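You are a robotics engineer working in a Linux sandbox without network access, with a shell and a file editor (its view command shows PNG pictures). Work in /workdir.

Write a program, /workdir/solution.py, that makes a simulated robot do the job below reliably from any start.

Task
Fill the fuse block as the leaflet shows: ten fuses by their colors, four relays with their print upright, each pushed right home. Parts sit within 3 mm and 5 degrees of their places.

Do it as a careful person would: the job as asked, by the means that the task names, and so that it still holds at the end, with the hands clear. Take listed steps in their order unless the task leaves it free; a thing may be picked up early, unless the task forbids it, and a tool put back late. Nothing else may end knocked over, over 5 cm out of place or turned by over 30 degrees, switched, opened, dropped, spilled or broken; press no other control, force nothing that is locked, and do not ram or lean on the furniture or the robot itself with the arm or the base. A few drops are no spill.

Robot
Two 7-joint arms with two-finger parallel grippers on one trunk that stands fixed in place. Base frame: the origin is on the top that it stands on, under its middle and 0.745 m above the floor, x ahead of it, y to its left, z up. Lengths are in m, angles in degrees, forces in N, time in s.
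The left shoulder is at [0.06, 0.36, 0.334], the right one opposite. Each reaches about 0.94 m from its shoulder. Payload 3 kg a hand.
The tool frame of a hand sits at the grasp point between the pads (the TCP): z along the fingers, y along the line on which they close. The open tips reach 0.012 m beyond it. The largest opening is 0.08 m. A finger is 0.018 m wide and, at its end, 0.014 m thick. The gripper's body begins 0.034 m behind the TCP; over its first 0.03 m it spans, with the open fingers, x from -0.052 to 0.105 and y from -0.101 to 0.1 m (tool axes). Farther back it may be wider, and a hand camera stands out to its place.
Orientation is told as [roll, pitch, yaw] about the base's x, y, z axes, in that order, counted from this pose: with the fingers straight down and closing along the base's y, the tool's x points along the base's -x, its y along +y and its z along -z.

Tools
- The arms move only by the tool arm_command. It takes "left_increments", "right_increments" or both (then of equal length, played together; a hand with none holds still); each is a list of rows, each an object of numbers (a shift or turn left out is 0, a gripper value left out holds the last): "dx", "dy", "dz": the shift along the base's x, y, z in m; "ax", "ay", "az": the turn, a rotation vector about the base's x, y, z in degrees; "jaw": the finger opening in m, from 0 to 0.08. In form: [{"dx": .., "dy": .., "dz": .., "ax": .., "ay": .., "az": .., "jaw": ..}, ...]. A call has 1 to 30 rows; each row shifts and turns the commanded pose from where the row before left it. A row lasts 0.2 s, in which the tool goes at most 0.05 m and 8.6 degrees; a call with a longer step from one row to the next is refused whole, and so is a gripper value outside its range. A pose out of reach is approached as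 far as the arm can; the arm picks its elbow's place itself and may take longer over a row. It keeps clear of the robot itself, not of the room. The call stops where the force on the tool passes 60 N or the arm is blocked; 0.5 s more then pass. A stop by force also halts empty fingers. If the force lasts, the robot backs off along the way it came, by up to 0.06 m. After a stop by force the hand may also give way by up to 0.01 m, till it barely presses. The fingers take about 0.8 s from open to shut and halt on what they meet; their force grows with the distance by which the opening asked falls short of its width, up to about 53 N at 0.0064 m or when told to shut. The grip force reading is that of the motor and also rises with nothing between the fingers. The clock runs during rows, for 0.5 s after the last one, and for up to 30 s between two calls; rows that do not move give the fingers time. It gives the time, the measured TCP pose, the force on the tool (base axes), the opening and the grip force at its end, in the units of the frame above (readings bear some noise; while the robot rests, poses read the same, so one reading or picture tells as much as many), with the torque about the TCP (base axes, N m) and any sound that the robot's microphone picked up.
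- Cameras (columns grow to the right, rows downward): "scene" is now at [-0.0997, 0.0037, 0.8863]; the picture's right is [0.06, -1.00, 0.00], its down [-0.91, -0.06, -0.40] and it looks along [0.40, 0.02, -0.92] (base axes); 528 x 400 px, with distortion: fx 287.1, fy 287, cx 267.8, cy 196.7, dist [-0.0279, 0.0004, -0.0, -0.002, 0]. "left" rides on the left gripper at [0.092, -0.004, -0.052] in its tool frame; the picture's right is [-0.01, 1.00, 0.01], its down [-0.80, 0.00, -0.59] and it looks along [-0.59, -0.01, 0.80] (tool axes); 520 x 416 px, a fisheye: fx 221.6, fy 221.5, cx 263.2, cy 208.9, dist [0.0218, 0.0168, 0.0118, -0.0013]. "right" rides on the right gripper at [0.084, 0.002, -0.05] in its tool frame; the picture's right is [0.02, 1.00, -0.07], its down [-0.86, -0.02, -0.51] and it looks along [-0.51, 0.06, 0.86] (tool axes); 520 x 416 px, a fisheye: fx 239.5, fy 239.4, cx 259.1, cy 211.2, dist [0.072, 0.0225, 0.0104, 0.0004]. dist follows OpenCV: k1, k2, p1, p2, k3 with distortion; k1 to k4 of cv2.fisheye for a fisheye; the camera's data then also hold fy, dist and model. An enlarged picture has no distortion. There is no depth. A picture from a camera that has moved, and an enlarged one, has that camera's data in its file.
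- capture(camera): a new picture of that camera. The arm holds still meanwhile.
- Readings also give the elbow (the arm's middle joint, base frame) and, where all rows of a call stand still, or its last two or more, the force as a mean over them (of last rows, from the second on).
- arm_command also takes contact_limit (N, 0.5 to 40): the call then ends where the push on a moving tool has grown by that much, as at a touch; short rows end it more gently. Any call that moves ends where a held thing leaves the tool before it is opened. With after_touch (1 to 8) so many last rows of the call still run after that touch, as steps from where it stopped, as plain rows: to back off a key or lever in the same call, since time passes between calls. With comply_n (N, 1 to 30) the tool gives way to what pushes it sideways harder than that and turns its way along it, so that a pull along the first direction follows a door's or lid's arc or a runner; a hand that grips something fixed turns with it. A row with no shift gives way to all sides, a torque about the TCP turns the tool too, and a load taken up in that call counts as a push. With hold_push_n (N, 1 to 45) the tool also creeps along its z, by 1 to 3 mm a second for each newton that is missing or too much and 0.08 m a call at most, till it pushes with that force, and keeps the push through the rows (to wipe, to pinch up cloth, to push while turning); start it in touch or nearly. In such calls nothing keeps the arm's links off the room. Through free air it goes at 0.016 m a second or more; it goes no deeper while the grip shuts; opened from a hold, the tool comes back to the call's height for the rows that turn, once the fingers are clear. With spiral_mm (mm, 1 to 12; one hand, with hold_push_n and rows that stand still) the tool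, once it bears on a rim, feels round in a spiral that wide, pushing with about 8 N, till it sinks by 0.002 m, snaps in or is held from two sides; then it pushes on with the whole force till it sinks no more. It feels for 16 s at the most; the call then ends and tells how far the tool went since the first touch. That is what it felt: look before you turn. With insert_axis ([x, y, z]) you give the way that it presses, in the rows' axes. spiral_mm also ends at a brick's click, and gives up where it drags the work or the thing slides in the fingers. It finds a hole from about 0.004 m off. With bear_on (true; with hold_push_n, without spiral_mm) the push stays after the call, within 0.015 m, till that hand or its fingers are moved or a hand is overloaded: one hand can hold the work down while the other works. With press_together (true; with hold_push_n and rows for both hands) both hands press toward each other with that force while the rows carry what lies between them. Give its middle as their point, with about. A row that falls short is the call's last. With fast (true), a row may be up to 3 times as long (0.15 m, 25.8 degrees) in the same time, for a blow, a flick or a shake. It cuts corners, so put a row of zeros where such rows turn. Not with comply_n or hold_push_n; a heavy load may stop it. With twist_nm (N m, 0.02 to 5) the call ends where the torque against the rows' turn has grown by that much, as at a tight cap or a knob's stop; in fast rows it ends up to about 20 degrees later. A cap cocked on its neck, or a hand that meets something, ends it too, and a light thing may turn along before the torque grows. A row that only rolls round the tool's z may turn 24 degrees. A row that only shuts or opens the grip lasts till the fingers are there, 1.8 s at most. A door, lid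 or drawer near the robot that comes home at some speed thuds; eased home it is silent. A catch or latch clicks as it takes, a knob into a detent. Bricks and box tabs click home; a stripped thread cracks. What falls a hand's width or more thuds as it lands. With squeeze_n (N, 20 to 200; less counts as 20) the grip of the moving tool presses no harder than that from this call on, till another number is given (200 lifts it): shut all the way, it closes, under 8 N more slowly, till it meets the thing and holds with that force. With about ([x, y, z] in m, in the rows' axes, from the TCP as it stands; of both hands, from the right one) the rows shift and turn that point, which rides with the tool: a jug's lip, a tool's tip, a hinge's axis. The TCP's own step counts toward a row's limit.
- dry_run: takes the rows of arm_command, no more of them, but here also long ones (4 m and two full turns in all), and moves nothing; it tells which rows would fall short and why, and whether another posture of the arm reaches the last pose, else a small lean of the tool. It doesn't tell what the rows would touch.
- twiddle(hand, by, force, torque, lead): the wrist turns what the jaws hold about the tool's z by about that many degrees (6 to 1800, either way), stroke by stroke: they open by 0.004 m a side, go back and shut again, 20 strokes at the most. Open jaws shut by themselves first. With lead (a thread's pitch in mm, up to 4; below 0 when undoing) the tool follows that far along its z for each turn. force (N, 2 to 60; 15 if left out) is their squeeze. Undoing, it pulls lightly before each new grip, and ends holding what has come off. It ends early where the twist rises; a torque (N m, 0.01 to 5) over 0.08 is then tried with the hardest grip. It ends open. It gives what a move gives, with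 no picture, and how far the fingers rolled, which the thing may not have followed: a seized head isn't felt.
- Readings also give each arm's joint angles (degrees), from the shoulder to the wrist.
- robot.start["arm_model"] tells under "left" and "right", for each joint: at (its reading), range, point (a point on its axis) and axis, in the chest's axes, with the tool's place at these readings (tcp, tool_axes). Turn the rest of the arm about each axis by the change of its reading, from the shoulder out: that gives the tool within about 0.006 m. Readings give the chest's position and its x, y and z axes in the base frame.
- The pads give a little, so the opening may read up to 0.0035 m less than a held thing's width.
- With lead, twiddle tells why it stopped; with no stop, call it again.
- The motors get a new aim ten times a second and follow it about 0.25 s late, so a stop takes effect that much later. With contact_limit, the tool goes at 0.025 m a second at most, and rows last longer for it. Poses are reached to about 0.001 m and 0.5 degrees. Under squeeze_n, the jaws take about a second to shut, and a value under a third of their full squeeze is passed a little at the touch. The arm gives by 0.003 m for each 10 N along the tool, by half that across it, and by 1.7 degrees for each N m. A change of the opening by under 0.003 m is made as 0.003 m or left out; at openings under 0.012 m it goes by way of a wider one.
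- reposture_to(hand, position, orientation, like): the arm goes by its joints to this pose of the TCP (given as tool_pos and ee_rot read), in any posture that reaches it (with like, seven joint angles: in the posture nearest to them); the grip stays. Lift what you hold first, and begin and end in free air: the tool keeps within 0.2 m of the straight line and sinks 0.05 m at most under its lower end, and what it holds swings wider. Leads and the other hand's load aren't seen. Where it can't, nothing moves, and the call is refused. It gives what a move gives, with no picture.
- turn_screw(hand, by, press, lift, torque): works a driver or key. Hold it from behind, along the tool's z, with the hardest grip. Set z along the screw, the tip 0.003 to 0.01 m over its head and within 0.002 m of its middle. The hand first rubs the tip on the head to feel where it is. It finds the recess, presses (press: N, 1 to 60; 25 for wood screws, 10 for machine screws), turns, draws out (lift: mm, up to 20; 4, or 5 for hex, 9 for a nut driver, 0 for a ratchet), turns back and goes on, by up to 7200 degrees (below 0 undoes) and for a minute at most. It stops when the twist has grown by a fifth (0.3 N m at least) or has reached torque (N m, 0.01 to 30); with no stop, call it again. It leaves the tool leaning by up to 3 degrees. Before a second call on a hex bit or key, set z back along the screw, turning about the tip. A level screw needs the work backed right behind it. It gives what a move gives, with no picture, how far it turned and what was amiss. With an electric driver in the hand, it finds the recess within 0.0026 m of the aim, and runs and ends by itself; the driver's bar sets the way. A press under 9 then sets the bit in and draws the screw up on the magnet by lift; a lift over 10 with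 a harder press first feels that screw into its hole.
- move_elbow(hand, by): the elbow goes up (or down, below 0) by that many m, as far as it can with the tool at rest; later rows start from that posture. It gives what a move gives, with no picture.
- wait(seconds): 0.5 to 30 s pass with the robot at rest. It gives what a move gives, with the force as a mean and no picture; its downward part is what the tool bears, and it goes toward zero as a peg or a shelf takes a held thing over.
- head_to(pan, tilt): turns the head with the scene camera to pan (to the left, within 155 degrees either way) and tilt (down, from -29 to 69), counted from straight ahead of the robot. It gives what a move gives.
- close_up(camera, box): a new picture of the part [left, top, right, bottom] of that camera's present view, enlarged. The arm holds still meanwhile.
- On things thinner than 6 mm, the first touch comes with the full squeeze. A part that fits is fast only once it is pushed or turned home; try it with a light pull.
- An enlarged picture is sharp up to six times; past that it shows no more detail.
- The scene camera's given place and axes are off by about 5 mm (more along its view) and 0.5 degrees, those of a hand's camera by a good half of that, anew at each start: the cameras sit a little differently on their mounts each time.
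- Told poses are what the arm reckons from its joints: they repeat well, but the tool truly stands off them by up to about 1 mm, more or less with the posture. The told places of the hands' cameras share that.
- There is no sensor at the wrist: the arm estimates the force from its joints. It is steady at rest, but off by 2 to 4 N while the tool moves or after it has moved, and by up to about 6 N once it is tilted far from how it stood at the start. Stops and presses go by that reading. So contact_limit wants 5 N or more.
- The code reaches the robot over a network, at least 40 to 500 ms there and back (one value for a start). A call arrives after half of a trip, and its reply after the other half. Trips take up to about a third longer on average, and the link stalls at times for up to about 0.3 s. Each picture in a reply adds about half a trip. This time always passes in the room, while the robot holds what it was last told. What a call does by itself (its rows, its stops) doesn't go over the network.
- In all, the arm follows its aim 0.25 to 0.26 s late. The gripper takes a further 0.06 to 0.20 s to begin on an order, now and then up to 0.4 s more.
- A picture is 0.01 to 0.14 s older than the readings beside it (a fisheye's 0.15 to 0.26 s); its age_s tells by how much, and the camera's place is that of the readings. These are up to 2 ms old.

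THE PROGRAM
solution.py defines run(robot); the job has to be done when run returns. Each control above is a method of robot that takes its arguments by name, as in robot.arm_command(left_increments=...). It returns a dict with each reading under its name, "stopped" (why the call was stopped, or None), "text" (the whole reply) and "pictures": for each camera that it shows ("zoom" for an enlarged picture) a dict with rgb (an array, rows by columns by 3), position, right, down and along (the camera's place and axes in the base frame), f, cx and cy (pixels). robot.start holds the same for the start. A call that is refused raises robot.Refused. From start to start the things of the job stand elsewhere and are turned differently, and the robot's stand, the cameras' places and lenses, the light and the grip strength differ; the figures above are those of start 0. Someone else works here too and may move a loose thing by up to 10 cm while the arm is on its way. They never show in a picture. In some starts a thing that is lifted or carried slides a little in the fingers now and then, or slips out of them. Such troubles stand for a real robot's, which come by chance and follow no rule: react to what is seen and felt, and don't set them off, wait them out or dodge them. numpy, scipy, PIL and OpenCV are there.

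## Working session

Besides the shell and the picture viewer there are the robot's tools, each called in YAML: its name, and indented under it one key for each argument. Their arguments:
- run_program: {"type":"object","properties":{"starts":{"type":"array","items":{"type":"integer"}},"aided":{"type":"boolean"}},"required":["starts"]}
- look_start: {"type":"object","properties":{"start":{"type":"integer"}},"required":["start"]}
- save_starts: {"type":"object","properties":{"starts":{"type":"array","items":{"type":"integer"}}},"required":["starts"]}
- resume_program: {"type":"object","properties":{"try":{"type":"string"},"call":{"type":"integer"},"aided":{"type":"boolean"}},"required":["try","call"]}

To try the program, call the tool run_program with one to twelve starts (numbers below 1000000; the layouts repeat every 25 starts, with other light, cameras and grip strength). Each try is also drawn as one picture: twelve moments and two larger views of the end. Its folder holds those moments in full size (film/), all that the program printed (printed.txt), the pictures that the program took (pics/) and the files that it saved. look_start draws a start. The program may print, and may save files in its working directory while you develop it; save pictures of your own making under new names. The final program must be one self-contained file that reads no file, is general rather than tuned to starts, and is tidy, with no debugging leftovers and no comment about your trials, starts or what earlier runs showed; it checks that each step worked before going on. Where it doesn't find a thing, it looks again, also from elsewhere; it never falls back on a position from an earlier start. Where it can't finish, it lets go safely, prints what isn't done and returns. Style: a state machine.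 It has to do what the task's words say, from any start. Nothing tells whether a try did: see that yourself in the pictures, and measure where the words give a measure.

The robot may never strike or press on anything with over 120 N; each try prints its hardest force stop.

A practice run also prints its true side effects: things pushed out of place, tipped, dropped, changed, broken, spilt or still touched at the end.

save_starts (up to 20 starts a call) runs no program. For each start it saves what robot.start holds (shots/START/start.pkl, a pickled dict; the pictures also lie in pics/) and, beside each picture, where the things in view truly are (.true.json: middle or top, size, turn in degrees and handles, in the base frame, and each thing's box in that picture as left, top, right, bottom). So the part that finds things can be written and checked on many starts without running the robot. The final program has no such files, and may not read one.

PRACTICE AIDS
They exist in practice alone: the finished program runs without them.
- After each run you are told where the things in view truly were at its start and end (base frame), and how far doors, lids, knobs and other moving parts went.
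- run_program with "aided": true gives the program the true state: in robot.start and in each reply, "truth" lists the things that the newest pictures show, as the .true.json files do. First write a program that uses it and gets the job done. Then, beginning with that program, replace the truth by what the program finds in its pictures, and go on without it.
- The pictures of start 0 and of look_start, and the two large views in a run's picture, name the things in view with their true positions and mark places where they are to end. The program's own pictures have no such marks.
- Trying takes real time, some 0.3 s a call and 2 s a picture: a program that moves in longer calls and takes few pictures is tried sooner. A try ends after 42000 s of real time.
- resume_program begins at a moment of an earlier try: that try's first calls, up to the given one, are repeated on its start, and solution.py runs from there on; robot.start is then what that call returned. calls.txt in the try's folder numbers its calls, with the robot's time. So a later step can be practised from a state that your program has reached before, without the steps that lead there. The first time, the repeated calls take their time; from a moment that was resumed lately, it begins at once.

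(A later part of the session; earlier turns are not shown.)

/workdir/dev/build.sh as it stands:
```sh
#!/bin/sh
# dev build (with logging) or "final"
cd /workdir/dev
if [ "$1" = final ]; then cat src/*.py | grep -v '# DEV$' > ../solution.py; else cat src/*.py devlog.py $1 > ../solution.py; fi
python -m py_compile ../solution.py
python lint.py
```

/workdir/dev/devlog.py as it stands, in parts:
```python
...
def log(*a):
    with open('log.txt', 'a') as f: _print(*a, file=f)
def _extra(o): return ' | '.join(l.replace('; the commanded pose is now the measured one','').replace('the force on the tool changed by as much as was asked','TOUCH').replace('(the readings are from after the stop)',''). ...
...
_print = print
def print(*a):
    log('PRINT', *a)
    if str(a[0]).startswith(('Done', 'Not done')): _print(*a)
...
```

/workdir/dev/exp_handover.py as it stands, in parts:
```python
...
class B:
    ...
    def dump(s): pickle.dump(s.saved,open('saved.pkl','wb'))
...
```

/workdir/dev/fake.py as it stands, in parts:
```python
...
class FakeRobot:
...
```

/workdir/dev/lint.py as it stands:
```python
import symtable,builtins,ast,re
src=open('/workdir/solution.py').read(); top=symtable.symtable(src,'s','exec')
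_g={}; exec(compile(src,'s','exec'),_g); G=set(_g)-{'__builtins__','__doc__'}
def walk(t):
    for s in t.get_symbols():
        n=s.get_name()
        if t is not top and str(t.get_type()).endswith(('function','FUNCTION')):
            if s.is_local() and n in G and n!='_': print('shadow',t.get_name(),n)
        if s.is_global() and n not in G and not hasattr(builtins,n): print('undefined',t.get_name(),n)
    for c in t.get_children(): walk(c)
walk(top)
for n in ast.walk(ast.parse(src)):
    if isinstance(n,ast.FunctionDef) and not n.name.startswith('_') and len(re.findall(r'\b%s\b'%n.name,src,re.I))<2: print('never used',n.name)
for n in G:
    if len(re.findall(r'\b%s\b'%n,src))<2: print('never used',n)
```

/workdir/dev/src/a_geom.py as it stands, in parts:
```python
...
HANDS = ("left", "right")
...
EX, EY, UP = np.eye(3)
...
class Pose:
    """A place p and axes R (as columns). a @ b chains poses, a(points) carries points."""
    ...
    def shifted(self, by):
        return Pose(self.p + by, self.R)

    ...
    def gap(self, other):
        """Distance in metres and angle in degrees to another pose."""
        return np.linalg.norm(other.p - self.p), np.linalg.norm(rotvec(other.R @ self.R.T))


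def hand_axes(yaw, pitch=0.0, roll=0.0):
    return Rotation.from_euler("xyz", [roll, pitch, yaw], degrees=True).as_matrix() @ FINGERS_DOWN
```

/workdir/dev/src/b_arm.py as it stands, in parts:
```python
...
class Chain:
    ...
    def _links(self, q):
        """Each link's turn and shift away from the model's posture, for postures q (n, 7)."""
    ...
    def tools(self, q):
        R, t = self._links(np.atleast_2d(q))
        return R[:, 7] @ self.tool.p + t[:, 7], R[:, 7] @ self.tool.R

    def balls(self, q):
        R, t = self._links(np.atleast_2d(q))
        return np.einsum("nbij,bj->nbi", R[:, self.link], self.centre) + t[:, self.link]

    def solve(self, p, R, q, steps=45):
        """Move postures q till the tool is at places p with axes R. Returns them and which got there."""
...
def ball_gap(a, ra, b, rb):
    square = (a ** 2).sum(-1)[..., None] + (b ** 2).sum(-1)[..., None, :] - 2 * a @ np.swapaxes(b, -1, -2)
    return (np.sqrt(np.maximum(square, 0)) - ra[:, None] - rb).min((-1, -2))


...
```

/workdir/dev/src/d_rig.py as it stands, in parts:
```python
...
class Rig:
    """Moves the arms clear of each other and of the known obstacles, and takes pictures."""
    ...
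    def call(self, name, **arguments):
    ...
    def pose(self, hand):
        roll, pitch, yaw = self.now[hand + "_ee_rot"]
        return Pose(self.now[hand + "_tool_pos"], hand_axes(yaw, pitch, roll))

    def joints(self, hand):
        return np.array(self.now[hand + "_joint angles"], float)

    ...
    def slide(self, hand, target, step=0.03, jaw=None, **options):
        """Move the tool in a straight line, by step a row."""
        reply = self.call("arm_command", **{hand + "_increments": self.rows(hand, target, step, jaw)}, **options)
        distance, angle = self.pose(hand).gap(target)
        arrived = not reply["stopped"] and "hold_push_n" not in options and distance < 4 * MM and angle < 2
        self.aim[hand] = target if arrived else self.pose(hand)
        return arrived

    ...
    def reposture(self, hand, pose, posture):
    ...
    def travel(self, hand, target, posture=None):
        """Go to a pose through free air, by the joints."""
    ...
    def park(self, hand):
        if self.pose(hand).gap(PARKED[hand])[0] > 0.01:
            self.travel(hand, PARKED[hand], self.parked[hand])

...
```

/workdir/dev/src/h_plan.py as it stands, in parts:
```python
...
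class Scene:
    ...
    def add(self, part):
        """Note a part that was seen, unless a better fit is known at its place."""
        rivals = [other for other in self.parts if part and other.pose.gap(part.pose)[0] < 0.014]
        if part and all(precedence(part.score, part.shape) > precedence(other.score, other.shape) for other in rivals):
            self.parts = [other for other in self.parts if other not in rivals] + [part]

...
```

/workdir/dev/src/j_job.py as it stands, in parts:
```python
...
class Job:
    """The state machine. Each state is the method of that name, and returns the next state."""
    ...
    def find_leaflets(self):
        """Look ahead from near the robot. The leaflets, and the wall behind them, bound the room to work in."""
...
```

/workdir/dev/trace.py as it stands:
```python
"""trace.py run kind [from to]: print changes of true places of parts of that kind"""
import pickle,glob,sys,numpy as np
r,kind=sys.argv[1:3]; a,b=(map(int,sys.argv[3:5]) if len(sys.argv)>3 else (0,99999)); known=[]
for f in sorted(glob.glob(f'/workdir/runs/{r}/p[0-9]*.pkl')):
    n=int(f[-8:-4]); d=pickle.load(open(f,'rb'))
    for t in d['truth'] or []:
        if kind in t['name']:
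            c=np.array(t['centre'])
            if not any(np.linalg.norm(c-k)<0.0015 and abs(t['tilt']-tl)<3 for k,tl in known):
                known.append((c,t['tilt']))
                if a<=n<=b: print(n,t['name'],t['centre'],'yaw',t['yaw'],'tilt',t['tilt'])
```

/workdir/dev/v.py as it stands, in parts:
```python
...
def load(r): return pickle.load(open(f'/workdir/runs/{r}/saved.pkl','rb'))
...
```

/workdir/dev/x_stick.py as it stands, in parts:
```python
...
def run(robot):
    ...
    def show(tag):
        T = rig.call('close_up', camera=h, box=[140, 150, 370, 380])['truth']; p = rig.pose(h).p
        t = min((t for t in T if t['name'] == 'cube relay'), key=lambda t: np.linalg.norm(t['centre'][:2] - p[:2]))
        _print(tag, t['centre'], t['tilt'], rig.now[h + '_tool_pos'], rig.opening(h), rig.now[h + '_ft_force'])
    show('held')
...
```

```bash
cd /workdir/dev; python trace.py 025_start101 "cube relay" | awk '{printf "%s; ", $0} END {print ""}' | sed 's/cube relay //g'; r=../runs/025_start101; sed -n '294,346p' $r/log.txt | grep -vE "repos|close_up|CAND" | cut -c1-200; grep -nE "TROUBLE|PLAN|INSERTED" $r/log.txt | sed -n '30,45p' | cut -c1-200
```

```text
7 [0.225, -0.524, 0.004] yaw 3.0 tilt 90; 7 [0.22, -0.688, 0.004] yaw -168.0 tilt 90; 7 [0.305, -0.626, 0.004] yaw -127.0 tilt 90; 7 [0.398, -0.752, 0.004] yaw -23.0 tilt 90; 239 [0.305, -0.625, 0.121] yaw 10.0 tilt 90; 253 [0.204, -0.095, 0.004] yaw -179.0 tilt 90; 269 [0.187, -0.669, 0.004] yaw 125.0 tilt 90; 360 [0.186, -0.669, 0.12] yaw 7.0 tilt 90; 366 [0.349, -0.144, 0.158] yaw -89.0 tilt 45; 385 [0.17, -0.176, 0.008] yaw -90.0 tilt 0; 488 [0.205, -0.121, 0.11] yaw -90.0 tilt 0; 494 [0.398, -0.381, 0.076] yaw 6.0 tilt 3; 519 [0.399, -0.379, 0.035] yaw 6.0 tilt 0; 544 [0.195, -0.018, 0.004] yaw -151.0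 tilt 90; 560 [0.195, -0.017, 0.121] yaw -71.0 tilt 90; 566 [0.351, -0.114, 0.157] yaw 89.0 tilt 46; 579 [0.401, -0.431, 0.076] yaw 6.0 tilt 3; 625 [0.222, -0.523, 0.004] yaw 2.0 tilt 90; 625 [0.405, -0.432, 0.035] yaw 6.0 tilt 0; 1012 [0.175, -0.175, 0.004] yaw 0.0 tilt 90; 1027 [0.206, -0.127, 0.121] yaw -31.0 tilt 90; 1031 [0.351, -0.117, 0.159] yaw 91.0 tilt 51; 1066 [0.411, -0.485, 0.035] yaw 7.0 tilt 0; 1071 [0.399, -0.379, 0.106] yaw 6.0 tilt 0; 1101 [0.416, -0.537, 0.035] yaw 7.0 tilt 0; 
PLAN relay 1 from the left  move right 3.1 [ 0.308 -0.622  0.003] [0. 0. 0.]
== PICK relay 1 from the left
   #233 340.4 arm_c r [0.3081, -0.6218, 0.124] [0.0, 0.1, -126.9] 0.0378 [1.3, 1.3, 0.6] [-46, -5, 0, 163, 0, 22, 80]  
CONFIRM 0.66 0.59 [-0.3  0.2  0. ]
   #235 341.9 arm_c r [0.3077, -0.6214, 0.052] [0.0, 0.1, -127.9] 0.0378 [2.5, 2.4, 1.5] [-46, 10, 0, 161, 1, 7, 80]  
   #236 344.8 arm_c r [0.3082, -0.6217, 0.0065] [0.0, 0.1, -127.9] 0.0378 [2.0, 2.2, 1.2] [-46, 21, 0, 158, 2, 0, 79]  
   #237 346.1 arm_c r [0.3081, -0.6217, 0.0066] [0.0, 0.1, -127.9] 0.0266 [2.1, 2.1, 1.3] [-46, 21, 0, 158, 2, 0, 79]  
   #238 348.3 arm_c r [0.3077, -0.6216, 0.1235] [0.0, 0.1, -128.0] 0.0266 [3.1, 3.1, -1.3] [-44, -5, -2, 163, 0, 22, 81]  
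  GRIP 0.62 [ 0.   0.5 -0.5] [0. 0. 0.] 
  GRIP 0.62 [-0.1  0.5 -0.5] [-0.2 -0.  -0.1] *
  GRIP 0.62 [-0.2  0.4 -0.4] [ 0.1 -0.1  0.2] 
== LAY relay 1 from the left
   #245 364.4 arm_c r [0.2104, -0.0942, 0.1243] [0.0, -0.1, 179.8] 0.0266 [3.6, 1.1, 0.6] [-64, 28, 109, 169, -53, 33, -83]  
   #246 365.1 arm_c r [0.2106, -0.0941, 0.1244] [0.0, -0.1, 179.7] 0.0266 [3.6, 1.1, 0.6] [-64, 28, 109, 169, -53, 33, -83]  
   #247 367.2 arm_c r [0.2108, -0.0936, 0.042] [0.0, -0.1, -179.8] 0.0266 [1.6, 0.4, 1.8] [16, 13, 28, 164, -60, 7, -75]  
   #248 369.5 arm_c r [0.2103, -0.0943, 0.007] [0.0, -0.1, -179.8] 0.0266 [1.8, 0.6, 0.8] [25, 22, 16, 157, -84, 6, -54]  
   #249 370.7 arm_c r [0.2103, -0.0944, 0.0069] [0.0, -0.1, -179.8] 0.0365 [1.6, 0.5, 1.0] [25, 22, 16, 157, -84, 6, -54]  
   #250 373.2 arm_c r [0.2106, -0.0942, 0.1237] [-0.2, 0.1, 179.9] 0.0365 [2.6, 0.9, -1.2] [14, -21, 58, 170, 42, 27, -148]  
STUDY relay [ 0.2104 -0.0942  0.0031] [1.   0.02 0.  ] score 0.55 hue -168 sat 0.04 True 3
== CHOOSE relay 1 from the left
PLAN relay 1 from the left  fit right 6.4 [ 0.224 -0.687  0.003] [0. 0. 0.]
== PICK relay 1 from the left
   #260 390.3 arm_c r [0.2147, -0.6884, 0.124] [0.2, 0.2, 12.2] 0.0365 [1.0, 1.2, -0.3] [-58, -5, -6, 162, -1, 22, -75]  
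CONFIRM 0.57 0.43 [ 0.8 -0.1  0. ]
   #262 391.8 arm_c r [0.2153, -0.6894, 0.0525] [0.1, 0.2, 12.2] 0.0365 [3.3, 1.3, 1.3] [-58, 11, -4, 160, 5, 8, -80]  
   #263 394.7 arm_c r [0.2154, -0.6892, 0.0065] [0.2, 0.2, 12.2] 0.0365 [1.9, 0.5, 2.2] [-62, 21, 0, 158, 7, 0, -82]  
   #264 395.9 arm_c r [0.2157, -0.6894, 0.0067] [-0.1, -0.1, 12.6] 0.0266 [2.1, 0.5, 1.6] [-63, 21, 0, 158, 7, 0, -82]  
   #265 397.5 arm_c r [0.2154, -0.689, 0.0895] [-0.1, -0.1, 12.6] 0.0 [2.7, 3.0, -0.4] [-58, 2, -5, 162, 1, 14, -78]  stopped in row 6 (right hand): the held thing left the tool
PRINT PICK: stopped in row 6 (right hand): the held thing left the tool; the commanded pose is now the measured one
TROUBLE PICK stopped in row 6 (right hand): the held thing left the tool; the commanded pose is now the measured one
== RECOVER relay 1 from the left
   #266 398.6 arm_c r [0.2154, -0.6888, 0.0891] [0.0, -0.1, 12.6] 0.0079 [2.8, 1.9, -0.4] [-58, 2, -5, 162, 1, 14, -78]  
1564:TROUBLE RECOVER stopped in row 1 (right hand): the arm was blocked (arm near the robot's body); the commanded pose is now the measured one
1568:TROUBLE RECOVER stopped in row 1 (right hand): the arm was blocked (arm near the robot's body); the commanded pose is now the measured one
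1572:TROUBLE RECOVER stopped in row 1 (right hand): the arm was blocked (arm near the robot's body); the commanded pose is now the measured one
1576:TROUBLE RECOVER stopped in row 1 (right hand): the arm was blocked (arm near the robot's body); the commanded pose is now the measured one
1580:TROUBLE RECOVER stopped in row 1 (right hand): the arm was blocked (arm near the robot's body); the commanded pose is now the measured one
1584:TROUBLE RECOVER stopped in row 1 (right hand): the arm was blocked (arm near the robot's body); the commanded pose is now the measured one
1588:TROUBLE RECOVER stopped in row 1 (right hand): the arm was blocked (arm near the robot's body); the commanded pose is now the measured one
1592:TROUBLE RECOVER stopped in row 1 (right hand): the arm was blocked (arm near the robot's body); the commanded pose is now the measured one
1596:TROUBLE RECOVER stopped in row 1 (right hand): the arm was blocked (arm near the robot's body); the commanded pose is now the measured one
1600:TROUBLE RECOVER stopped in row 1 (right hand): the arm was blocked (arm near the robot's body); the commanded pose is now the measured one
1604:TROUBLE RECOVER stopped in row 1 (right hand): the arm was blocked (arm near the robot's body); the commanded pose is now the measured one
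1608:TROUBLE RECOVER stopped in row 1 (right hand): the arm was blocked (arm near the robot's body); the commanded pose is now the measured one
1612:TROUBLE RECOVER stopped in row 1 (right hand): the arm was blocked (arm near the robot's body); the commanded pose is now the measured one
1616:TROUBLE RECOVER stopped in row 1 (right hand): the arm was blocked (arm near the robot's body); the commanded pose is now the measured one
1620:TROUBLE RECOVER stopped in row 1 (right hand): the arm was blocked (arm near the robot's body); the commanded pose is now the measured one
1624:TROUBLE RECOVER stopped in row 1 (right hand): the arm was blocked (arm near the robot's body); the commanded pose is now the measured one
```

```bash
cd /workdir/dev; r=../runs/025_start101; sed -n '1533,1580p' $r/log.txt | cut -c1-260; tail -12 $r/log.txt | cut -c1-300
```

```text
   REFUSED reposture_to reposture_to was refused: it found no way there; nothing moved {'position': [0.345, -0.393, 0.124], 'orientation': [0.0, 0.0, 96.492], 'like': [-126.131, 55.509, 97.196, 169.699, -76.06, 57.406, -54.771]}
   #1146 1776.7 repos r [0.3544, -0.3644, 0.1176] [10.3, -5.2, 104.4] 0.0266 [0.8, 1.1, 0.5] [-112, 43, 95, 163, -56, 54, -67] dq 1 
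   REFUSED reposture_to reposture_to was refused: it found no way there; nothing moved {'position': [0.345, -0.393, 0.124], 'orientation': [0.0, 0.0, 96.492], 'like': [-126.131, 55.509, 97.196, 169.699, -76.06, 57.406, -54.771]}
   REFUSED reposture_to reposture_to was refused: it found no way there; nothing moved {'position': [0.347, -0.379, 0.119], 'orientation': [5.955, -2.707, 100.875], 'like': [-119.029, 49.341, 96.385, 166.383, -66.01, 55.896, -61.173]}
   #1147 1778.1 arm_c r [0.3473, -0.3785, 0.1194] [6.0, -2.8, 100.7] 0.0266 [1.1, 1.1, -0.8] [-124, 33, 105, 168, -51, 42, -70]  
   REFUSED reposture_to reposture_to was refused: it found no way there; nothing moved {'position': [0.345, -0.393, 0.124], 'orientation': [0.0, 0.0, 96.492], 'like': [-126.131, 55.509, 97.196, 169.699, -76.06, 57.406, -54.771]}
   #1148 1779.4 arm_c r [0.3448, -0.3927, 0.1242] [0.1, -0.2, 96.6] 0.0266 [1.2, 0.6, 0.6] [-139, 28, 116, 172, -51, 32, -69]  
   #1149 1780.1 arm_c r [0.3447, -0.3927, 0.1242] [0.2, -0.2, 96.6] 0.0266 [1.2, 0.7, 0.5] [-139, 28, 116, 172, -51, 32, -69]  
   #1150 1781.3 arm_c r [0.3451, -0.3926, 0.0917] [-0.2, 0.0, 96.6] 0.0266 [0.1, -0.1, 3.0] [-131, 14, 109, 172, -48, 17, -70]  
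   #1151 close_up right [160, 191, 341, 364] wall 2492 cpu 346
  GRIP 0.69 [0.2 0.2 1.7] [0.5 1.2 0.2] *
  GRIP 0.69 [-0.   0.1  1.8] [ 0.1  1.4 -0.4] 
  GRIP 0.68 [-0.5 -0.   2.2] [0.  1.6 0.1] 
   #1152 1783.4 arm_c r [0.3452, -0.3923, 0.0671] [0.6, -1.0, 96.5] 0.0266 [-0.1, 0.2, 2.0] [-92, 3, 78, 173, -22, 7, -88]  
   #1153 1795.9 arm_c r [0.3451, -0.3923, 0.0671] [0.6, -1.0, 96.5] 0.0266 [-0.1, 0.3, 2.0] [-92, 3, 78, 173, -22, 7, -88]  right hand out of reach, approached as far as the arm can: row 1 (row 1: the arm would meet the robot's body; short by 0.0 m and 0.0 deg
INSERTED False [ -0.6   0.  -15.7]
   #1154 1797.2 arm_c r [0.3451, -0.3932, 0.0927] [0.5, -1.3, 97.1] 0.0266 [-0.4, 0.6, 0.0] [-132, 14, 111, 172, -43, 18, -76]  
   #1155 close_up right [161, 189, 341, 361] wall 2511 cpu 346
  GRIP 0.67 [-0.3 -0.1  0.3] [0.4 0.1 0.9] *
  GRIP 0.66 [-0.6 -0.2  0.5] [0.1 0.6 0.3] 
  GRIP 0.58 [-1.3  0.   0.3] [-0.1 29.1  1. ] 
   #1156 1799.3 arm_c r [0.3444, -0.3939, 0.0654] [0.6, -0.9, 97.9] 0.0266 [0.5, 0.6, 2.7] [-82, 3, 68, 173, -21, 6, -90]  
   #1157 1801.3 arm_c r [0.3428, -0.394, 0.0621] [0.6, -1.5, 97.9] 0.0266 [0.5, 0.3, 0.6] [-73, 3, 58, 173, -21, 5, -91]  right hand out of reach, approached as far as the arm can: row 1 (row 1: the arm would meet the robot's body; short by 0.0 m and 0.0 degre
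INSERTED False [  0.5   2.5 -10.4]
   #1158 1802.1 arm_c r [0.3429, -0.3939, 0.0621] [0.6, -1.4, 97.9] 0.0266 [0.4, 0.4, 0.5] [-73, 3, 58, 173, -21, 5, -91]  right hand out of reach, approached as far as the arm can: row 1 (row 1: joint 4 at its end (1 is at the shoulder); short by 0.011 m and 
   #1159 1802.8 arm_c r [0.3429, -0.3939, 0.0621] [0.6, -1.5, 97.9] 0.0266 [0.3, 0.5, 0.6] [-73, 3, 58, 173, -21, 5, -91]  right hand out of reach, approached as far as the arm can: row 1 (row 1: joint 4 at its end (1 is at the shoulder); short by 0.011 m and 
PRINT INSERT: the right hand falls short
TROUBLE INSERT the right hand falls short
== RECOVER fuse 2 from the left
   #1160 1803.5 arm_c r [0.3429, -0.3939, 0.0621] [0.6, -1.5, 97.9] 0.0266 [0.5, 0.5, 0.6] [-73, 3, 58, 173, -21, 5, -91]  stopped in row 1 (right hand): the arm was blocked (arm near the robot's body)
PRINT RECOVER: stopped in row 1 (right hand): the arm was blocked (arm near the robot's body); the commanded pose is now the measured one
TROUBLE RECOVER stopped in row 1 (right hand): the arm was blocked (arm near the robot's body); the commanded pose is now the measured one
== RECOVER fuse 2 from the left
   #1161 1804.2 arm_c r [0.3429, -0.3939, 0.0621] [0.6, -1.5, 97.9] 0.0266 [0.5, 0.4, 0.6] [-73, 3, 58, 173, -21, 5, -91]  stopped in row 1 (right hand): the arm was blocked (arm near the robot's body)
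PRINT RECOVER: stopped in row 1 (right hand): the arm was blocked (arm near the robot's body); the commanded pose is now the measured one
TROUBLE RECOVER stopped in row 1 (right hand): the arm was blocked (arm near the robot's body); the commanded pose is now the measured one
== RECOVER fuse 2 from the left
   #1162 1804.9 arm_c r [0.3429, -0.3939, 0.0621] [0.6, -1.5, 97.9] 0.0266 [0.5, 0.4, 0.5] [-73, 3, 58, 173, -21, 5, -91]  stopped in row 1 (right hand): the arm was blocked (arm near the robot's body)
PRINT RECOVER: stopped in row 1 (right hand): the arm was blocked (arm near the robot's body); the commanded pose is now the measured one
TROUBLE RECOVER stopped in row 1 (right hand): the arm was blocked (arm near the robot's body); the commanded pose is now the measured one
== RECOVER fuse 2 from the left
   #1163 1805.6 arm_c r [0.3429, -0.3939, 0.0621] [0.6, -1.5, 97.9] 0.0266 [0.5, 0.5, 0.6] [-73, 3, 58, 173, -21, 5, -91]  stopped in row 1 (right hand): the arm was blocked (arm near the robot's body)
PRINT RECOVER: stopped in row 1 (right hand): the arm was blocked (arm near the robot's body); the commanded pose is now the measured one
TROUBLE RECOVER stopped in row 1 (right hand): the arm was blocked (arm near the robot's body); the commanded pose is now the measured one
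== RECOVER fuse 2 from the left
   #1164 1806.3 arm_c r [0.3429, -0.3939, 0.0621] [0.6, -1.5, 97.9] 0.0266 [0.5, 0.4, 0.6] [-73, 3, 58, 173, -21, 5, -91]  stopped in row 1 (right hand): the arm was blocked (arm near the robot's body)
PRINT RECOVER: stopped in row 1 (right hand): the arm was blocked (arm near the robot's body); the commanded pose is now the measured one
TROUBLE RECOVER stopped in row 1 (right hand): the arm was blocked (arm near the robot's body); the commanded pose is now the measured one
== RECOVER fuse 2 from the left
   #1209 1837.8 arm_c r [0.3429, -0.3939, 0.0621] [0.6, -1.5, 97.9] 0.0266 [0.7, 0.3, 0.7] [-73, 3, 58, 173, -21, 5, -91]  stopped in row 1 (right hand): the arm was blocked (arm near the robot's body)
PRINT RECOVER: stopped in row 1 (right hand): the arm was blocked (arm near the robot's body); the commanded pose is now the measured one
TROUBLE RECOVER stopped in row 1 (right hand): the arm was blocked (arm near the robot's body); the commanded pose is now the measured one
== RECOVER fuse 2 from the left
   #1210 1838.5 arm_c r [0.3429, -0.3939, 0.0621] [0.6, -1.5, 97.9] 0.0266 [0.7, 0.4, 0.6] [-73, 3, 58, 173, -21, 5, -91]  stopped in row 1 (right hand): the arm was blocked (arm near the robot's body)
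PRINT RECOVER: stopped in row 1 (right hand): the arm was blocked (arm near the robot's body); the commanded pose is now the measured one
TROUBLE RECOVER stopped in row 1 (right hand): the arm was blocked (arm near the robot's body); the commanded pose is now the measured one
== FINISH fuse 2 from the left
   #1211 1839.3 arm_c r [0.3429, -0.3939, 0.0621] [0.6, -1.5, 97.9] 0.0266 [0.6, 0.3, 0.7] [-73, 3, 58, 173, -21, 5, -91]  right hand out of reach, approached as far as the arm can: row 1 (row 1: the arm would meet the robot's body; short by 0.004 m and 0.0 degrees)
   #1212 1840.0 arm_c r [0.3428, -0.3939, 0.0621] [0.6, -1.5, 97.9] 0.0266 [-0.5, 0.0, 1.6] [-73, 3, 58, 173, -21, 5, -91]  stopped in row 1 (right hand): the arm was blocked (arm near the robot's body)
PRINT Not done: relay 1 from the left; relay 2 from the left; relay 3 from the left; relay 4 from the left; fuse 2 from the left; fuse 5 from the left; fuse 9 from the left; fuse 4 from the left; fuse 7 from the left; fuse 1 from the left; fuse 8 from the left; fuse 6 from the left; fuse 3 from the 
```

```bash
cd /workdir/dev
cat > t35.py <<'E'
from fake import *
import re
rig=Rig(FakeRobot('025_start101'))
pat=re.compile(r'#(\d+) [\d.]+ (\w+) ([lr]) (\[.*?\]) (\[.*?\]) \S+ (\[.*?\]) (\[.*?\])(.*)')
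D=[]
for r in ['025_start101','025_start122','023_start102','025_start103']:
    last={}
    for l in open(f'/workdir/runs/{r}/log.txt'):
        m=pat.search(l)
        if not m: continue
        h={'l':'left','r':'right'}[m[3]]; e=eval(m[5]); cur=(Pose(eval(m[4]),hand_axes(e[2],e[1],e[0])),np.array(eval(m[7]),float)); cur[1][:]+=0.5*np.sign(cur[1])
        if m[2]=='arm_c' and h in last and last[h][0].gap(cur[0])[0]>0.025 and 'reach' not in m[8]: D.append((r,int(m[1]),h,last[h],cur))
        last[h]=cur
print(len(D)); pickle.dump(D,open('moves.pkl','wb'))
def jac(c,q):
    turns,shifts=c._links(q); tip=turns[:,7]@c.tool.p+shifts[:,7]
    axis=np.einsum("njab,jb->nja",turns[:,:7],c.axis); point=np.einsum("njab,jb->nja",turns[:,:7],c.point)+shifts[:,:7]
    return tip,turns[:,7]@c.tool.R,np.concatenate([np.cross(axis,tip[:,None]-point),axis],-1)
def follow(h,items,W,pull=0,home=None,n=25):
    c=rig.chain[h]; q=np.array([d[3][1] for d in items]); p0,R0,_=jac(c,q); p1,R1,_=jac(c,np.array([d[4][1] for d in items]))
    L=np.linalg.norm(p1-p0,axis=1)
    for k in range(n+3):
        p,R,J=jac(c,q); s=1/max(n-k,1)
        miss=s*np.hstack([p1-p,Rotation.from_matrix(R1@R.transpose(0,2,1)).as_rotvec()])
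        ease=np.radians(home-q)*pull/n if pull else 0*q
        F=J*W[:,None]; dq=(F@np.linalg.solve(J.transpose(0,2,1)@F+1e-5*np.eye(6),(miss-np.einsum('nja,nj->na',J,ease))[...,None]))[...,0]+ease
        q=q+np.degrees(dq)
    return q
if __name__=='__main__':
  for h in HANDS:
    it=[d for d in D if d[2]==h]; T=np.array([d[4][1] for d in it]); c=rig.chain[h]
    q=follow(h,it,np.ones(7)); e=abs(q-T).max(1); print(h,len(it),'plain',np.percentile(e,[50,75,90,97,100]).round(1))
    p,R=c.tools(T); q2,_=c.solve(p,R,np.array([d[3][1] for d in it]),20); print('  mine',np.percentile(abs(q2-T).max(1),[50,75,90,97,100]).round(1))
    for i in np.argsort(-e)[:10]: print(it[i][:2],it[i][3][1].astype(int),T[i].astype(int),q[i].astype(int))
E
python t35.py
```

```text
728
left 368 plain [ 0.5  0.8  1.2  3.6 61.1]
  mine [ 0.4  0.9  1.9  5.5 61.1]
('025_start122', 1043) [ 53  54  22  69 -20  60 -13] [ 30  84  82  71 -82  84   9] [ 56  51  23  75 -21  57  -8]
('025_start122', 1179) [ 61  47   8  78  -8  54 -18] [ 35  60  52  79 -49  64   4] [ 64  45   9  82  -8  52 -14]
('023_start102', 760) [ 54  60  23  63 -18  46 -15] [ 36  71  58  69 -60  55   4] [ 55  55  23  72 -19  42 -10]
('023_start102', 482) [53 40 14 90 -1 59 43] [ 30  56  54  88 -37  65  70] [58 40 15 90 -1 57 50]
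('025_start103', 330) [  34   47   32   89    5   55 -106] [ 29  57  54  94 -20  48 -80] [ 44  45  34  95   5  46 -95]
('023_start102', 462) [ 42  30  22 113  22  35 -97] [ 45  35  32 110   8  29 -76] [ 55  32  22 109  19  30 -83]
('023_start102', 766) [ 40  77  53  64 -60  50   3] [ 35  75  64  67 -67  59   5] [ 38  70  56  68 -58  55   3]
('025_start103', 35) [ 70  27  -6 100   0  72  25] [ 68  31   1 101 -14  69  22] [ 74  31  -5 101 -10  68  19]
('025_start101', 556) [ 73   0  -2 156   0  23  99] [ 78  14  -5 154   8  11  93] [ 72  14  -1 154   2  11  97]
('025_start103', 1133) [ 50   0  -5 156   0  23 -45] [ 45   9   0 155   0  14 -46] [ 50   9  -4 155   2  14 -48]
right 360 plain [  0.4   1.    2.7   8.6 107.6]
  mine [  1.7   3.7   9.6  22.7 119. ]
('025_start101', 604) [ -78   -4    8  164 -142  -20 -107] [-118   17   42  164 -135    0 -125] [ -76    9   10  184  -27  -20 -222]
('025_start122', 435) [-110   19   42  170   -4   19 -149] [-108  -31   58  171   47   64 -181] [-195   30  122  174  -14   49 -136]
('025_start103', 555) [-78  27  42 165 -34  43  28] [-74 -28  64 170  28  71 -19] [-149   26  118  171  -19   67   21]
('025_start122', 516) [  64  -16 -120  160  127  -18  -45] [  69  -26 -126  170   72  -21   10] [ 115  -17 -167  161  116   -3  -28]
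('025_start122', 482) [-119   42  105  163  -69   56 -139] [-142   29  113  171  -52   35 -156] [-132   49   98  169  -70   53 -145]
('025_start101', 247) [-64  28 109 169 -53  33 -83] [ 16  13  28 164 -60   7 -75] [ -1  17  44 162 -71  13 -68]
('025_start101', 530) [-52  53  99 164 -57  77  14] [-58  39 108 168 -55  57  13] [-52  53 100 167 -65  69  20]
('025_start122', 495) [ -65    6   40  170  -38    8 -164] [ -42  -19   38  173   26   26 -208] [ -52  -22   51  172   36   29 -215]
('025_start122', 818) [-28 -62 100 166  79  58  84] [-41 -51 114 163  84  43  82] [-35 -63 112 163  89  55  81]
('025_start122', 1017) [-25  13  32 164 112  -9 -15] [-97  14  97 158 144 -27 -56] [-97  10  95 157 152 -25 -66]
```

```bash
cd /workdir/dev; cat > t36.py <<'E'
from fake import *
import re
rig=Rig(FakeRobot('025_start101'))
pat=re.compile(r'#(\d+) [\d.]+ (\w+) ([lr]) (\[.*?\]) (\[.*?\]) \S+ (\[.*?\]) (\[.*?\])(.*)')
seen=set()
for r in sorted(glob.glob('/workdir/runs/0[12]*/log.txt')):
    if r[14:17] not in ('014','019','022','023','025'): continue
    for l in open(r):
        m=pat.search(l)
        if not m or not ('reach' in m[8] or 'blocked' in m[8]): continue
        h={'l':'left','r':'right'}[m[3]]; q=np.array(eval(m[7]),float); c=rig.chain[h]; b=c.balls(q)
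        key=(r,*(q/6).round())
        if key in seen or '019_start2' in r: continue
        seen.add(key)
        gaps=[ball_gap(b[:,a],c.radius[a],b[:,d],c.radius[d])[0] for a,d in ((c.link<=2,c.link>=6),(c.link==3,c.link==7),(c.link==0,c.link==5),(c.link==2,c.link==5))]
        print(r[14:26],m[1],h[0],m[4],q.astype(int),np.round(gaps,3),re.search(r'\(row \d+: ([^;]*)|blocked.*',m[8])[0][:60])
E
python t36.py;  grep -nE "TROUBLE|force" ../runs/025_start1[12]2/log.txt | cut -c9-330 | sed 's/stopped in row//; s/the force on the tool passed its limit/FORCE/'
```

```text
014_start7/l 380 l [0.2204, -0.3835, 0.1208] [ 33  64  54  86 -40  36 -35] [0.468 0.428 0.32  0.286] (row 1: the arm would meet the robot's body
014_start7/l 524 l [0.2205, -0.3835, 0.1192] [ 33  64  54  85 -39  36 -36] [0.471 0.429 0.321 0.287] (row 1: the arm would meet the robot's body
023_start102 642 r [0.293, -0.5684, 0.0633] [-162   -8  127  172    0   -2 -124] [0.056 0.194 0.109 0.078] (row 1: joint 1, 4 at its end (1 is at the shoulder)
025_start101 531 r [0.1737, -0.1553, 0.1265] [-68  37 117 173 -52  54  10] [0.043 0.178 0.073 0.   ] (row 2: the arm would meet the robot's body
025_start101 1153 r [0.3451, -0.3923, 0.0671] [-92   3  78 173 -22   7 -88] [0.036 0.195 0.083 0.01 ] (row 1: the arm would meet the robot's body
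025_start101 1157 r [0.3428, -0.394, 0.0621] [-73   3  58 173 -21   5 -91] [0.047 0.193 0.083 0.012] (row 1: the arm would meet the robot's body
025_start112 299 r [0.2179, -0.2365, 0.0831] [ -80  -10  104  164 -140  -16   80] [0.034 0.098 0.112 0.033] blocked (arm near the robot's body)
025_start122 423 r [0.2006, -0.5194, 0.0959] [  3  -2 -17 174 112 -13 -33] [0.038 0.087 0.164 0.11 ] (row 2: joint 4 at its end (1 is at the shoulder)
025_start122 487 r [0.3413, -0.427, 0.0624] [ -80    4   58  171  -28   10 -171] [0.058 0.204 0.086 0.014] blocked (arm near the robot's body)
025_start122 751 l [0.2966, -0.3688, 0.1251] [ 33  81  76  65 -77  79   6] [0.524 0.441 0.316 0.292] (row 2: the arm would meet the other arm
025_start122 756 l [0.3042, -0.3703, 0.1253] [  39   85   83   54  -82   89 -177] [0.548 0.47  0.312 0.293] (row 2: the arm would meet the other arm
025_start112/log.txt:284:   #223 436.3 arm_c r [0.3783, -0.0148, 0.0593] [-0.7, -0.3, -0.6] 0.0259 [-3.7, -0.2, 1.1] [55, 19, -7, 142, 5, 19, 44]  the right went: [0.0007, 0.0, -0.0091] | heard: snap |  1 (right hand): FORCE at 64 N 
025_start112/log.txt:386:TROUBLE PICK  4 (right hand): the arm was blocked (arm near the robot's body); the commanded pose is now the measured one
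025_start112/log.txt:462:   #353 699.0 arm_c r [0.3779, -0.1227, 0.0599] [-0.5, 3.7, -1.1] 0.0259 [-1.9, -1.1, 1.9] [46, 12, -8, 153, 12, 17, 27]  the right went: [0.0006, 0.0002, -0.0078] | heard: snap |  1 (right hand): FORCE at 60 N 
025_start122/log.txt:559:TROUBLE PICK the right hand falls short
025_start122/log.txt:946:   #698 1411.9 arm_c r [0.2864, -0.3878, 0.0452] [0.0, 0.0, -91.9] 0.0266 [-0.6, 2.2, 3.3] [-29, 14, 39, 164, 115, -10, -14]  the right went: [-0.0003, 0.0014, -0.0175] | heard: snap |  1 (right hand): FORCE at 65 N 
025_start122/log.txt:998:   #733 1483.0 arm_c r [0.2845, -0.4696, 0.0454] [0.3, -2.3, -91.3] 0.0266 [-1.1, -0.9, 1.0] [-41, 16, 34, 161, 113, -12, -31]  the right went: [0.0006, -0.0002, -0.0154] | heard: snap |  1 (right hand): FORCE at 60 N 
025_start122/log.txt:1028:TROUBLE INSERT the left hand falls short
025_start122/log.txt:1037:TROUBLE INSERT the left hand falls short
025_start122/log.txt:1042:TROUBLE LAY the left arm has no clear way
025_start122/log.txt:1113:   #809 1637.4 arm_c r [0.2866, -0.3689, 0.0468] [0.0, -0.4, -91.3] 0.0266 [0.1, -1.0, 0.8] [-25, 14, 41, 164, 115, -11, -9]  the right went: [0.0003, 0.0007, -0.0188] | heard: snap |  1 (right hand): FORCE at 60 N 
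025_start122/log.txt:1412:   #1015 2072.8 arm_c r [0.2859, -0.4081, 0.0451] [0.4, -1.2, -91.2] 0.0269 [-0.2, 3.3, 0.3] [-25, 13, 33, 164, 113, -9, -15]  the right went: [0.0002, 0.0002, -0.0147] | heard: snap |  1 (right hand): FORCE at 68 N 
025_start122/log.txt:1523:TROUBLE HAND_OVER the left arm stopped on its way: stopped (left hand): the held thing left the tool; the commanded pose is now the measured one
```

```bash
cd /workdir/dev; cat > t37.py <<'E'
from fake import *
rig=Rig(FakeRobot('025_start101')); D=pickle.load(open('moves.pkl','rb')); c=rig.chain['right']
it=[d for d in D if d[2]=='right']; q=np.array([d[4][1] for d in it]); b=c.balls(q)
pairs=[(c.link==0,c.link>=6),(c.link==2,c.link==6),(c.link==2,c.link==7),(c.link==0,c.link==5),(c.link==2,c.link==5)]
G=np.array([ball_gap(b[:,a],c.radius[a],b[:,d],c.radius[d]) for a,d in pairs]).T
for i in np.argsort(G.min(1))[:22]: print(it[i][0][4:],it[i][1],q[i].astype(int),G[i].round(3))
print(c.low,c.high)
E
python t37.py; sed -n '372,392p' ../runs/025_start112/log.txt | cut -c1-200;  sed -n '1018,1045p' ../runs/025_start122/log.txt | cut -c1-200
```

```text
start101 1150 [-131   14  109  172  -48   17  -70] [ 0.1    0.042  0.111  0.062 -0.001]
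start122 484 [-135   15  107  171  -48   21 -159] [0.107 0.046 0.128 0.069 0.002]
start122 482 [-142   29  113  171  -52   35 -156] [0.115 0.049 0.133 0.075 0.002]
start122 486 [-104    4   82  172  -28   11 -171] [0.094 0.038 0.12  0.078 0.006]
start101 245 [-64  28 109 169 -53  33 -83] [0.126 0.058 0.112 0.082 0.007]
start101 1156 [-82   3  68 173 -21   6 -90] [0.087 0.038 0.117 0.08  0.007]
start101 1154 [-132   14  111  172  -43   18  -76] [0.101 0.043 0.112 0.069 0.008]
start101 530 [-58  39 108 168 -55  57  13] [0.113 0.063 0.095 0.09  0.008]
start101 533 [-62  33 113 169 -49  52   9] [0.11  0.06  0.096 0.091 0.015]
start102 244 [-82   6  51 169 -32   8 -87] [0.11  0.071 0.142 0.088 0.019]
start102 637 [ -98    6   46  168  -36    7 -104] [0.116 0.081 0.147 0.088 0.023]
start122 421 [  7  -9 -27 170 131 -21 -60] [0.052 0.089 0.027 0.18  0.112]
start103 552 [-95  13  67 170 -16  48  15] [0.039 0.054 0.088 0.104 0.029]
start122 638 [-80  13  99 158 148 -27 -40] [0.059 0.114 0.031 0.213 0.12 ]
start122 426 [  7  -9 -27 169 132 -21 -61] [0.055 0.095 0.032 0.183 0.115]
start102 164 [ 92  70 -88 171  48  85 -49] [0.033 0.042 0.038 0.145 0.079]
start101 609 [-117   -7   45  166 -132  -22 -119] [0.065 0.092 0.033 0.096 0.053]
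start101 607 [-117   10   43  165 -134   -6 -123] [0.066 0.1   0.033 0.087 0.062]
start122 805 [-88  13  96 158 148 -26 -52] [0.057 0.114 0.034 0.212 0.12 ]
start122 811 [-87  12  95 158 148 -26 -51] [0.057 0.114 0.034 0.212 0.12 ]
start122 694 [-92  13  95 158 148 -26 -57] [0.058 0.114 0.035 0.212 0.12 ]
start122 700 [-92  15  96 158 145 -27 -51] [0.06  0.114 0.035 0.212 0.12 ]
[-164.  -99. -164.    6. -164.  -33. -209.] [164.  99. 164. 174. 164. 179. 119.]
   #291 554.8 arm_c r [0.3772, -0.0689, 0.0712] [0.4, -0.4, -1.1] 0.0 [-3.5, -3.1, 50.9] [39, 13, 2, 150, -2, 15, 45]  
   #292 556.2 arm_c r [0.3772, -0.0689, 0.0712] [0.4, -0.4, -1.1] 0.0 [-2.1, -3.9, 55.5] [39, 13, 2, 150, -2, 15, 45]  
   #293 558.0 arm_c r [0.3772, -0.0689, 0.0713] [0.2, -0.2, -1.1] 0.0 [-1.0, -1.6, 2.4] [39, 13, 2, 150, -2, 16, 45]  
   #294 559.5 arm_c r [0.3769, -0.069, 0.1239] [0.3, -0.3, -1.1] 0.0 [-3.9, -1.0, -3.6] [38, 4, 3, 151, 0, 24, 44]  
== CHOOSE relay 2 from the left
PLAN relay 3 from the left  move right 7.9 [ 0.218 -0.237  0.008] [0. 0. 0.]
== PICK relay 3 from the left
   #295 562.8 repos r [0.3916, -0.025, 0.2033] [-6.1, -31.5, 43.7] 0.0 [-1.1, -2.0, -1.8] [-14, -5, 50, 151, -74, -1, 68] dq 2 
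   #296 565.4 repos r [0.2654, -0.2006, 0.1241] [-0.1, -0.2, 85.5] 0.0 [-3.0, 1.9, 0.1] [-69, -17, 96, 153, -142, -29, 87] dq 7 
   #297 566.8 arm_c r [0.2183, -0.2366, 0.1239] [-0.2, -0.2, 85.5] 0.0391 [-2.0, 0.3, -3.3] [-43, -16, 68, 164, -143, -26, 85]  
   #298 close_up right [183, 111, 335, 263] wall 742 cpu 93
CONFIRM 0.54 0.48 [-0.1 -0.5  0. ]
   #299 569.1 arm_c r [0.2179, -0.2365, 0.0831] [-0.1, 0.0, 85.6] 0.0391 [-3.7, -1.3, -2.8] [-80, -10, 104, 164, -140, -16, 80]  stopped in row 4 (right hand): the arm was blocked (arm near the robot'
PRINT PICK: stopped in row 4 (right hand): the arm was blocked (arm near the robot's body); the commanded pose is now the measured one
TROUBLE PICK stopped in row 4 (right hand): the arm was blocked (arm near the robot's body); the commanded pose is now the measured one
== RECOVER relay 3 from the left
   #300 570.5 arm_c r [0.2182, -0.2369, 0.1245] [-0.2, 0.0, 85.6] 0.0391 [-2.7, 0.3, -3.3] [-42, -15, 68, 163, -145, -25, 87]  
   #301 571.7 arm_c r [0.2649, -0.1997, 0.1246] [0.0, 0.2, 85.6] 0.0391 [-5.8, -1.9, -0.8] [-68, -19, 95, 153, -140, -30, 85]  
== CHOOSE relay 3 from the left
PLAN relay 3 from the left  pinch left 2.8 [ 0.218 -0.238  0.008] [0.02  0.015 0.   ]
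== DRAG relay 3 from the left
   #748 close_up left [154, 205, 343, 383] wall 2191 cpu 213
  GRIP 0.56 [ 0.1  0.  -0.1] [ 0.4  2.6 -0.1] *
  GRIP 0.46 [-1.8  0.1  1.2] [ 0.2  6.1 -0.1] 
  GRIP 0.38 [ 3.5 -0.5  2.3] [-0.1 41.  -0.3] 
== INSERT fuse 4 from the left
   #749 1516.3 repos l [0.4394, -0.3556, 0.2408] [7.1, -20.4, -83.8] 0.0262 [1.5, 1.3, 1.7] [51, 43, 14, 75, -12, 40, -14] dq 0 
   #750 1517.8 repos l [0.34, -0.3711, 0.1249] [0.2, -2.8, -91.0] 0.0262 [1.4, -0.9, 2.5] [55, 58, 22, 61, -20, 60, -13] dq 1 
   #751 1520.2 arm_c l [0.2966, -0.3688, 0.1251] [0.2, -2.8, -90.9] 0.0262 [1.8, -0.5, 1.7] [33, 81, 76, 65, -77, 79, 6]  left hand out of reach, approached as far as the arm can: row 2 (row 2: the ar
   #752 1521.2 arm_c l [0.2961, -0.3689, 0.1249] [0.2, -2.7, -91.0] 0.0262 [1.9, -0.6, 1.8] [33, 81, 76, 65, -77, 79, 6]  left hand out of reach, approached as far as the arm can: row 1 (row 1: the ar
PRINT INSERT: the left hand falls short
TROUBLE INSERT the left hand falls short
== RECOVER fuse 4 from the left
   #753 1522.5 arm_c l [0.3391, -0.37, 0.125] [0.2, -2.8, -91.0] 0.0262 [0.9, -1.0, 0.4] [35, 81, 75, 58, -75, 79, 0]  
== INSERT fuse 4 from the left
   #754 1525.6 repos l [0.3424, -0.3817, 0.2045] [5.4, -13.7, -163.7] 0.0262 [1.5, -0.3, 0.9] [36, 72, 68, 54, -50, 75, -80] dq 2 
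   #755 1529.2 repos l [0.3397, -0.3719, 0.1247] [0.2, -2.8, 88.8] 0.0262 [1.1, 0.3, 1.6] [50, 69, 41, 47, -40, 76, -189] dq 1 
   #756 1531.5 arm_c l [0.3042, -0.3703, 0.1253] [0.3, -2.7, 88.9] 0.0262 [0.9, 0.6, 2.1] [39, 85, 83, 54, -82, 89, -177]  left hand out of reach, approached as far as the arm can: row 2 (row 2: the a
   #757 1532.6 arm_c l [0.3043, -0.3702, 0.1253] [0.2, -2.7, 88.9] 0.0262 [1.0, 0.6, 2.2] [39, 85, 83, 54, -82, 89, -177]  left hand out of reach, approached as far as the arm can: row 1 (row 1: the a
PRINT INSERT: the left hand falls short
TROUBLE INSERT the left hand falls short
== RECOVER fuse 4 from the left
   #758 1533.8 arm_c l [0.3396, -0.3713, 0.1247] [0.3, -2.8, 88.9] 0.0262 [1.4, -0.2, 1.2] [42, 86, 81, 45, -81, 89, -183]  
== LAY fuse 4 from the left
PRINT LAY: the left arm has no clear way
TROUBLE LAY the left arm has no clear way
== RECOVER fuse 4 from the left
== LAY fuse 4 from the left
   REFUSED reposture_to reposture_to was refused: it found no way there; nothing moved {'position': [0.325, -0.218, 0.17], 'orientation': [-30.324, -22.325, -139.828], 'like': [29.989, 50.791, 40.117,
```

```bash
cd /workdir/dev; sed -n '1527,1533p' ../runs/025_start101/log.txt | cut -c1-200; cat > x_stuck.py <<'E'

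def run(robot):
    job = Job(robot); job.find_leaflets(); rig = job.rig; h = 'right'; rig.park('left')
    def P(p, e): return Pose(p, hand_axes(*e[::-1]))
    def st(tag): _print(tag, rig.now[h + '_tool_pos'], rig.joints(h).astype(int), _extra(rig.now)[-130:].replace('right hand', '').replace('out of reach, approached as far as the arm can', ''))
    def dry(*poses):
        rows, keep = [], rig.aim[h]
        for p in poses: rows += rig.rows(h, p, 0.02); rig.aim[h] = p
        rig.aim[h] = keep; _print('DRY', rig.call('dry_run', right_increments=rows)['text'][:170])
    rig.floor = 0.06
    rig.travel(h, P([0.2654, -0.2006, 0.1241], [0, 0, 85.5]), np.array([-69, -17, 96, 153, -142, -29, 87.]))
    a, b = P([0.2183, -0.2366, 0.124], [0, 0, 85.5]), P([0.2183, -0.2366, 0.06], [0, 0, 85.5])
    dry(a, b, a); rig.slide(h, a); rig.slide(h, b, 0.02); st('112'); rig.slide(h, a); rig.slide(h, P([0.2654, -0.2006, 0.1241], [0, 0, 85.5]))
    for way in ('elbow', 'out', 'repos'):
        try:
            rig.travel(h, P([0.3544, -0.3644, 0.1176], [10.3, -5.2, 104.4]), np.array([-112, 43, 95, 163, -56, 54, -67.]))
            rig.slide(h, P([0.3473, -0.3785, 0.1194], [6.0, -2.8, 100.7])); a = P([0.3448, -0.3927, 0.1242], [0, 0, 96.6]); rig.slide(h, a)
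            b = P([0.3428, -0.394, 0.06], [0.6, -1.5, 97.9]); dry(b, a)
            rig.slide(h, a.shifted(-0.03 * UP)); rig.slide(h, b, 0.004, contact_limit=9); rig.slide(h, b.shifted([-0.002, 0, -0.004]), 0.004); st('down')
            rig.slide(h, a, 0.015); rig.slide(h, a, 0.015); st('up')
            if way == 'elbow': rig.call('move_elbow', hand=h, by=0.05)
            if way == 'out': rig.slide(h, rig.aim[h].shifted([0.02, 0, 0.03]), 0.01)
            if way == 'repos': rig.reposture(h, a.shifted(0.05 * EX), rig.joints(h))
            st(way); rig.aim[h] = rig.pose(h); rig.slide(h, a.shifted(0.05 * EX), 0.015); st('end')
        except Trouble as e: _print(way, e)
E
./build.sh x_stuck.py | grep -v "undefined top"
```

```text
   #1141 1767.5 repos l [0.5022, 0.2686, 0.3177] [-9.3, -33.6, -53.3] 0.0447 [1.4, -1.6, -0.7] [9, -20, -5, 147, 42, 46, -81] dq 2 
   #1142 1769.6 repos l [0.2999, 0.6204, 0.3603] [-0.1, -0.1, 0.1] 0.0447 [0.9, -2.0, -1.5] [-37, -36, -8, 148, -5, 67, -42] dq 1 
   #1143 1771.5 repos r [0.3778, -0.1552, 0.1405] [9.5, -26.7, 106.1] 0.0266 [-1.6, 0.9, 1.0] [-32, -3, 57, 153, 46, 45, -121] dq 3 
   #1144 1773.7 repos r [0.4571, -0.1791, 0.1769] [6.3, -11.0, 123.9] 0.0266 [0.1, 0.2, -0.4] [-68, 8, 89, 143, 1, 45, -104] dq 3 
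   REFUSED reposture_to reposture_to was refused: it found no way there; nothing moved {'position': [0.345, -0.393, 0.124], 'orientation': [0.0, 0.0, 96.492], 'like': [-126.131, 55.509, 97.196, 169.69
   #1145 1775.5 repos r [0.3827, -0.3262, 0.125] [15.0, -8.9, 109.8] 0.0266 [0.6, 1.7, 0.6] [-97, 32, 93, 156, -37, 52, -79] dq 1 
   REFUSED reposture_to reposture_to was refused: it found no way there; nothing moved {'position': [0.345, -0.393, 0.124], 'orientation': [0.0, 0.0, 96.492], 'like': [-126.131, 55.509, 97.196, 169.69
```

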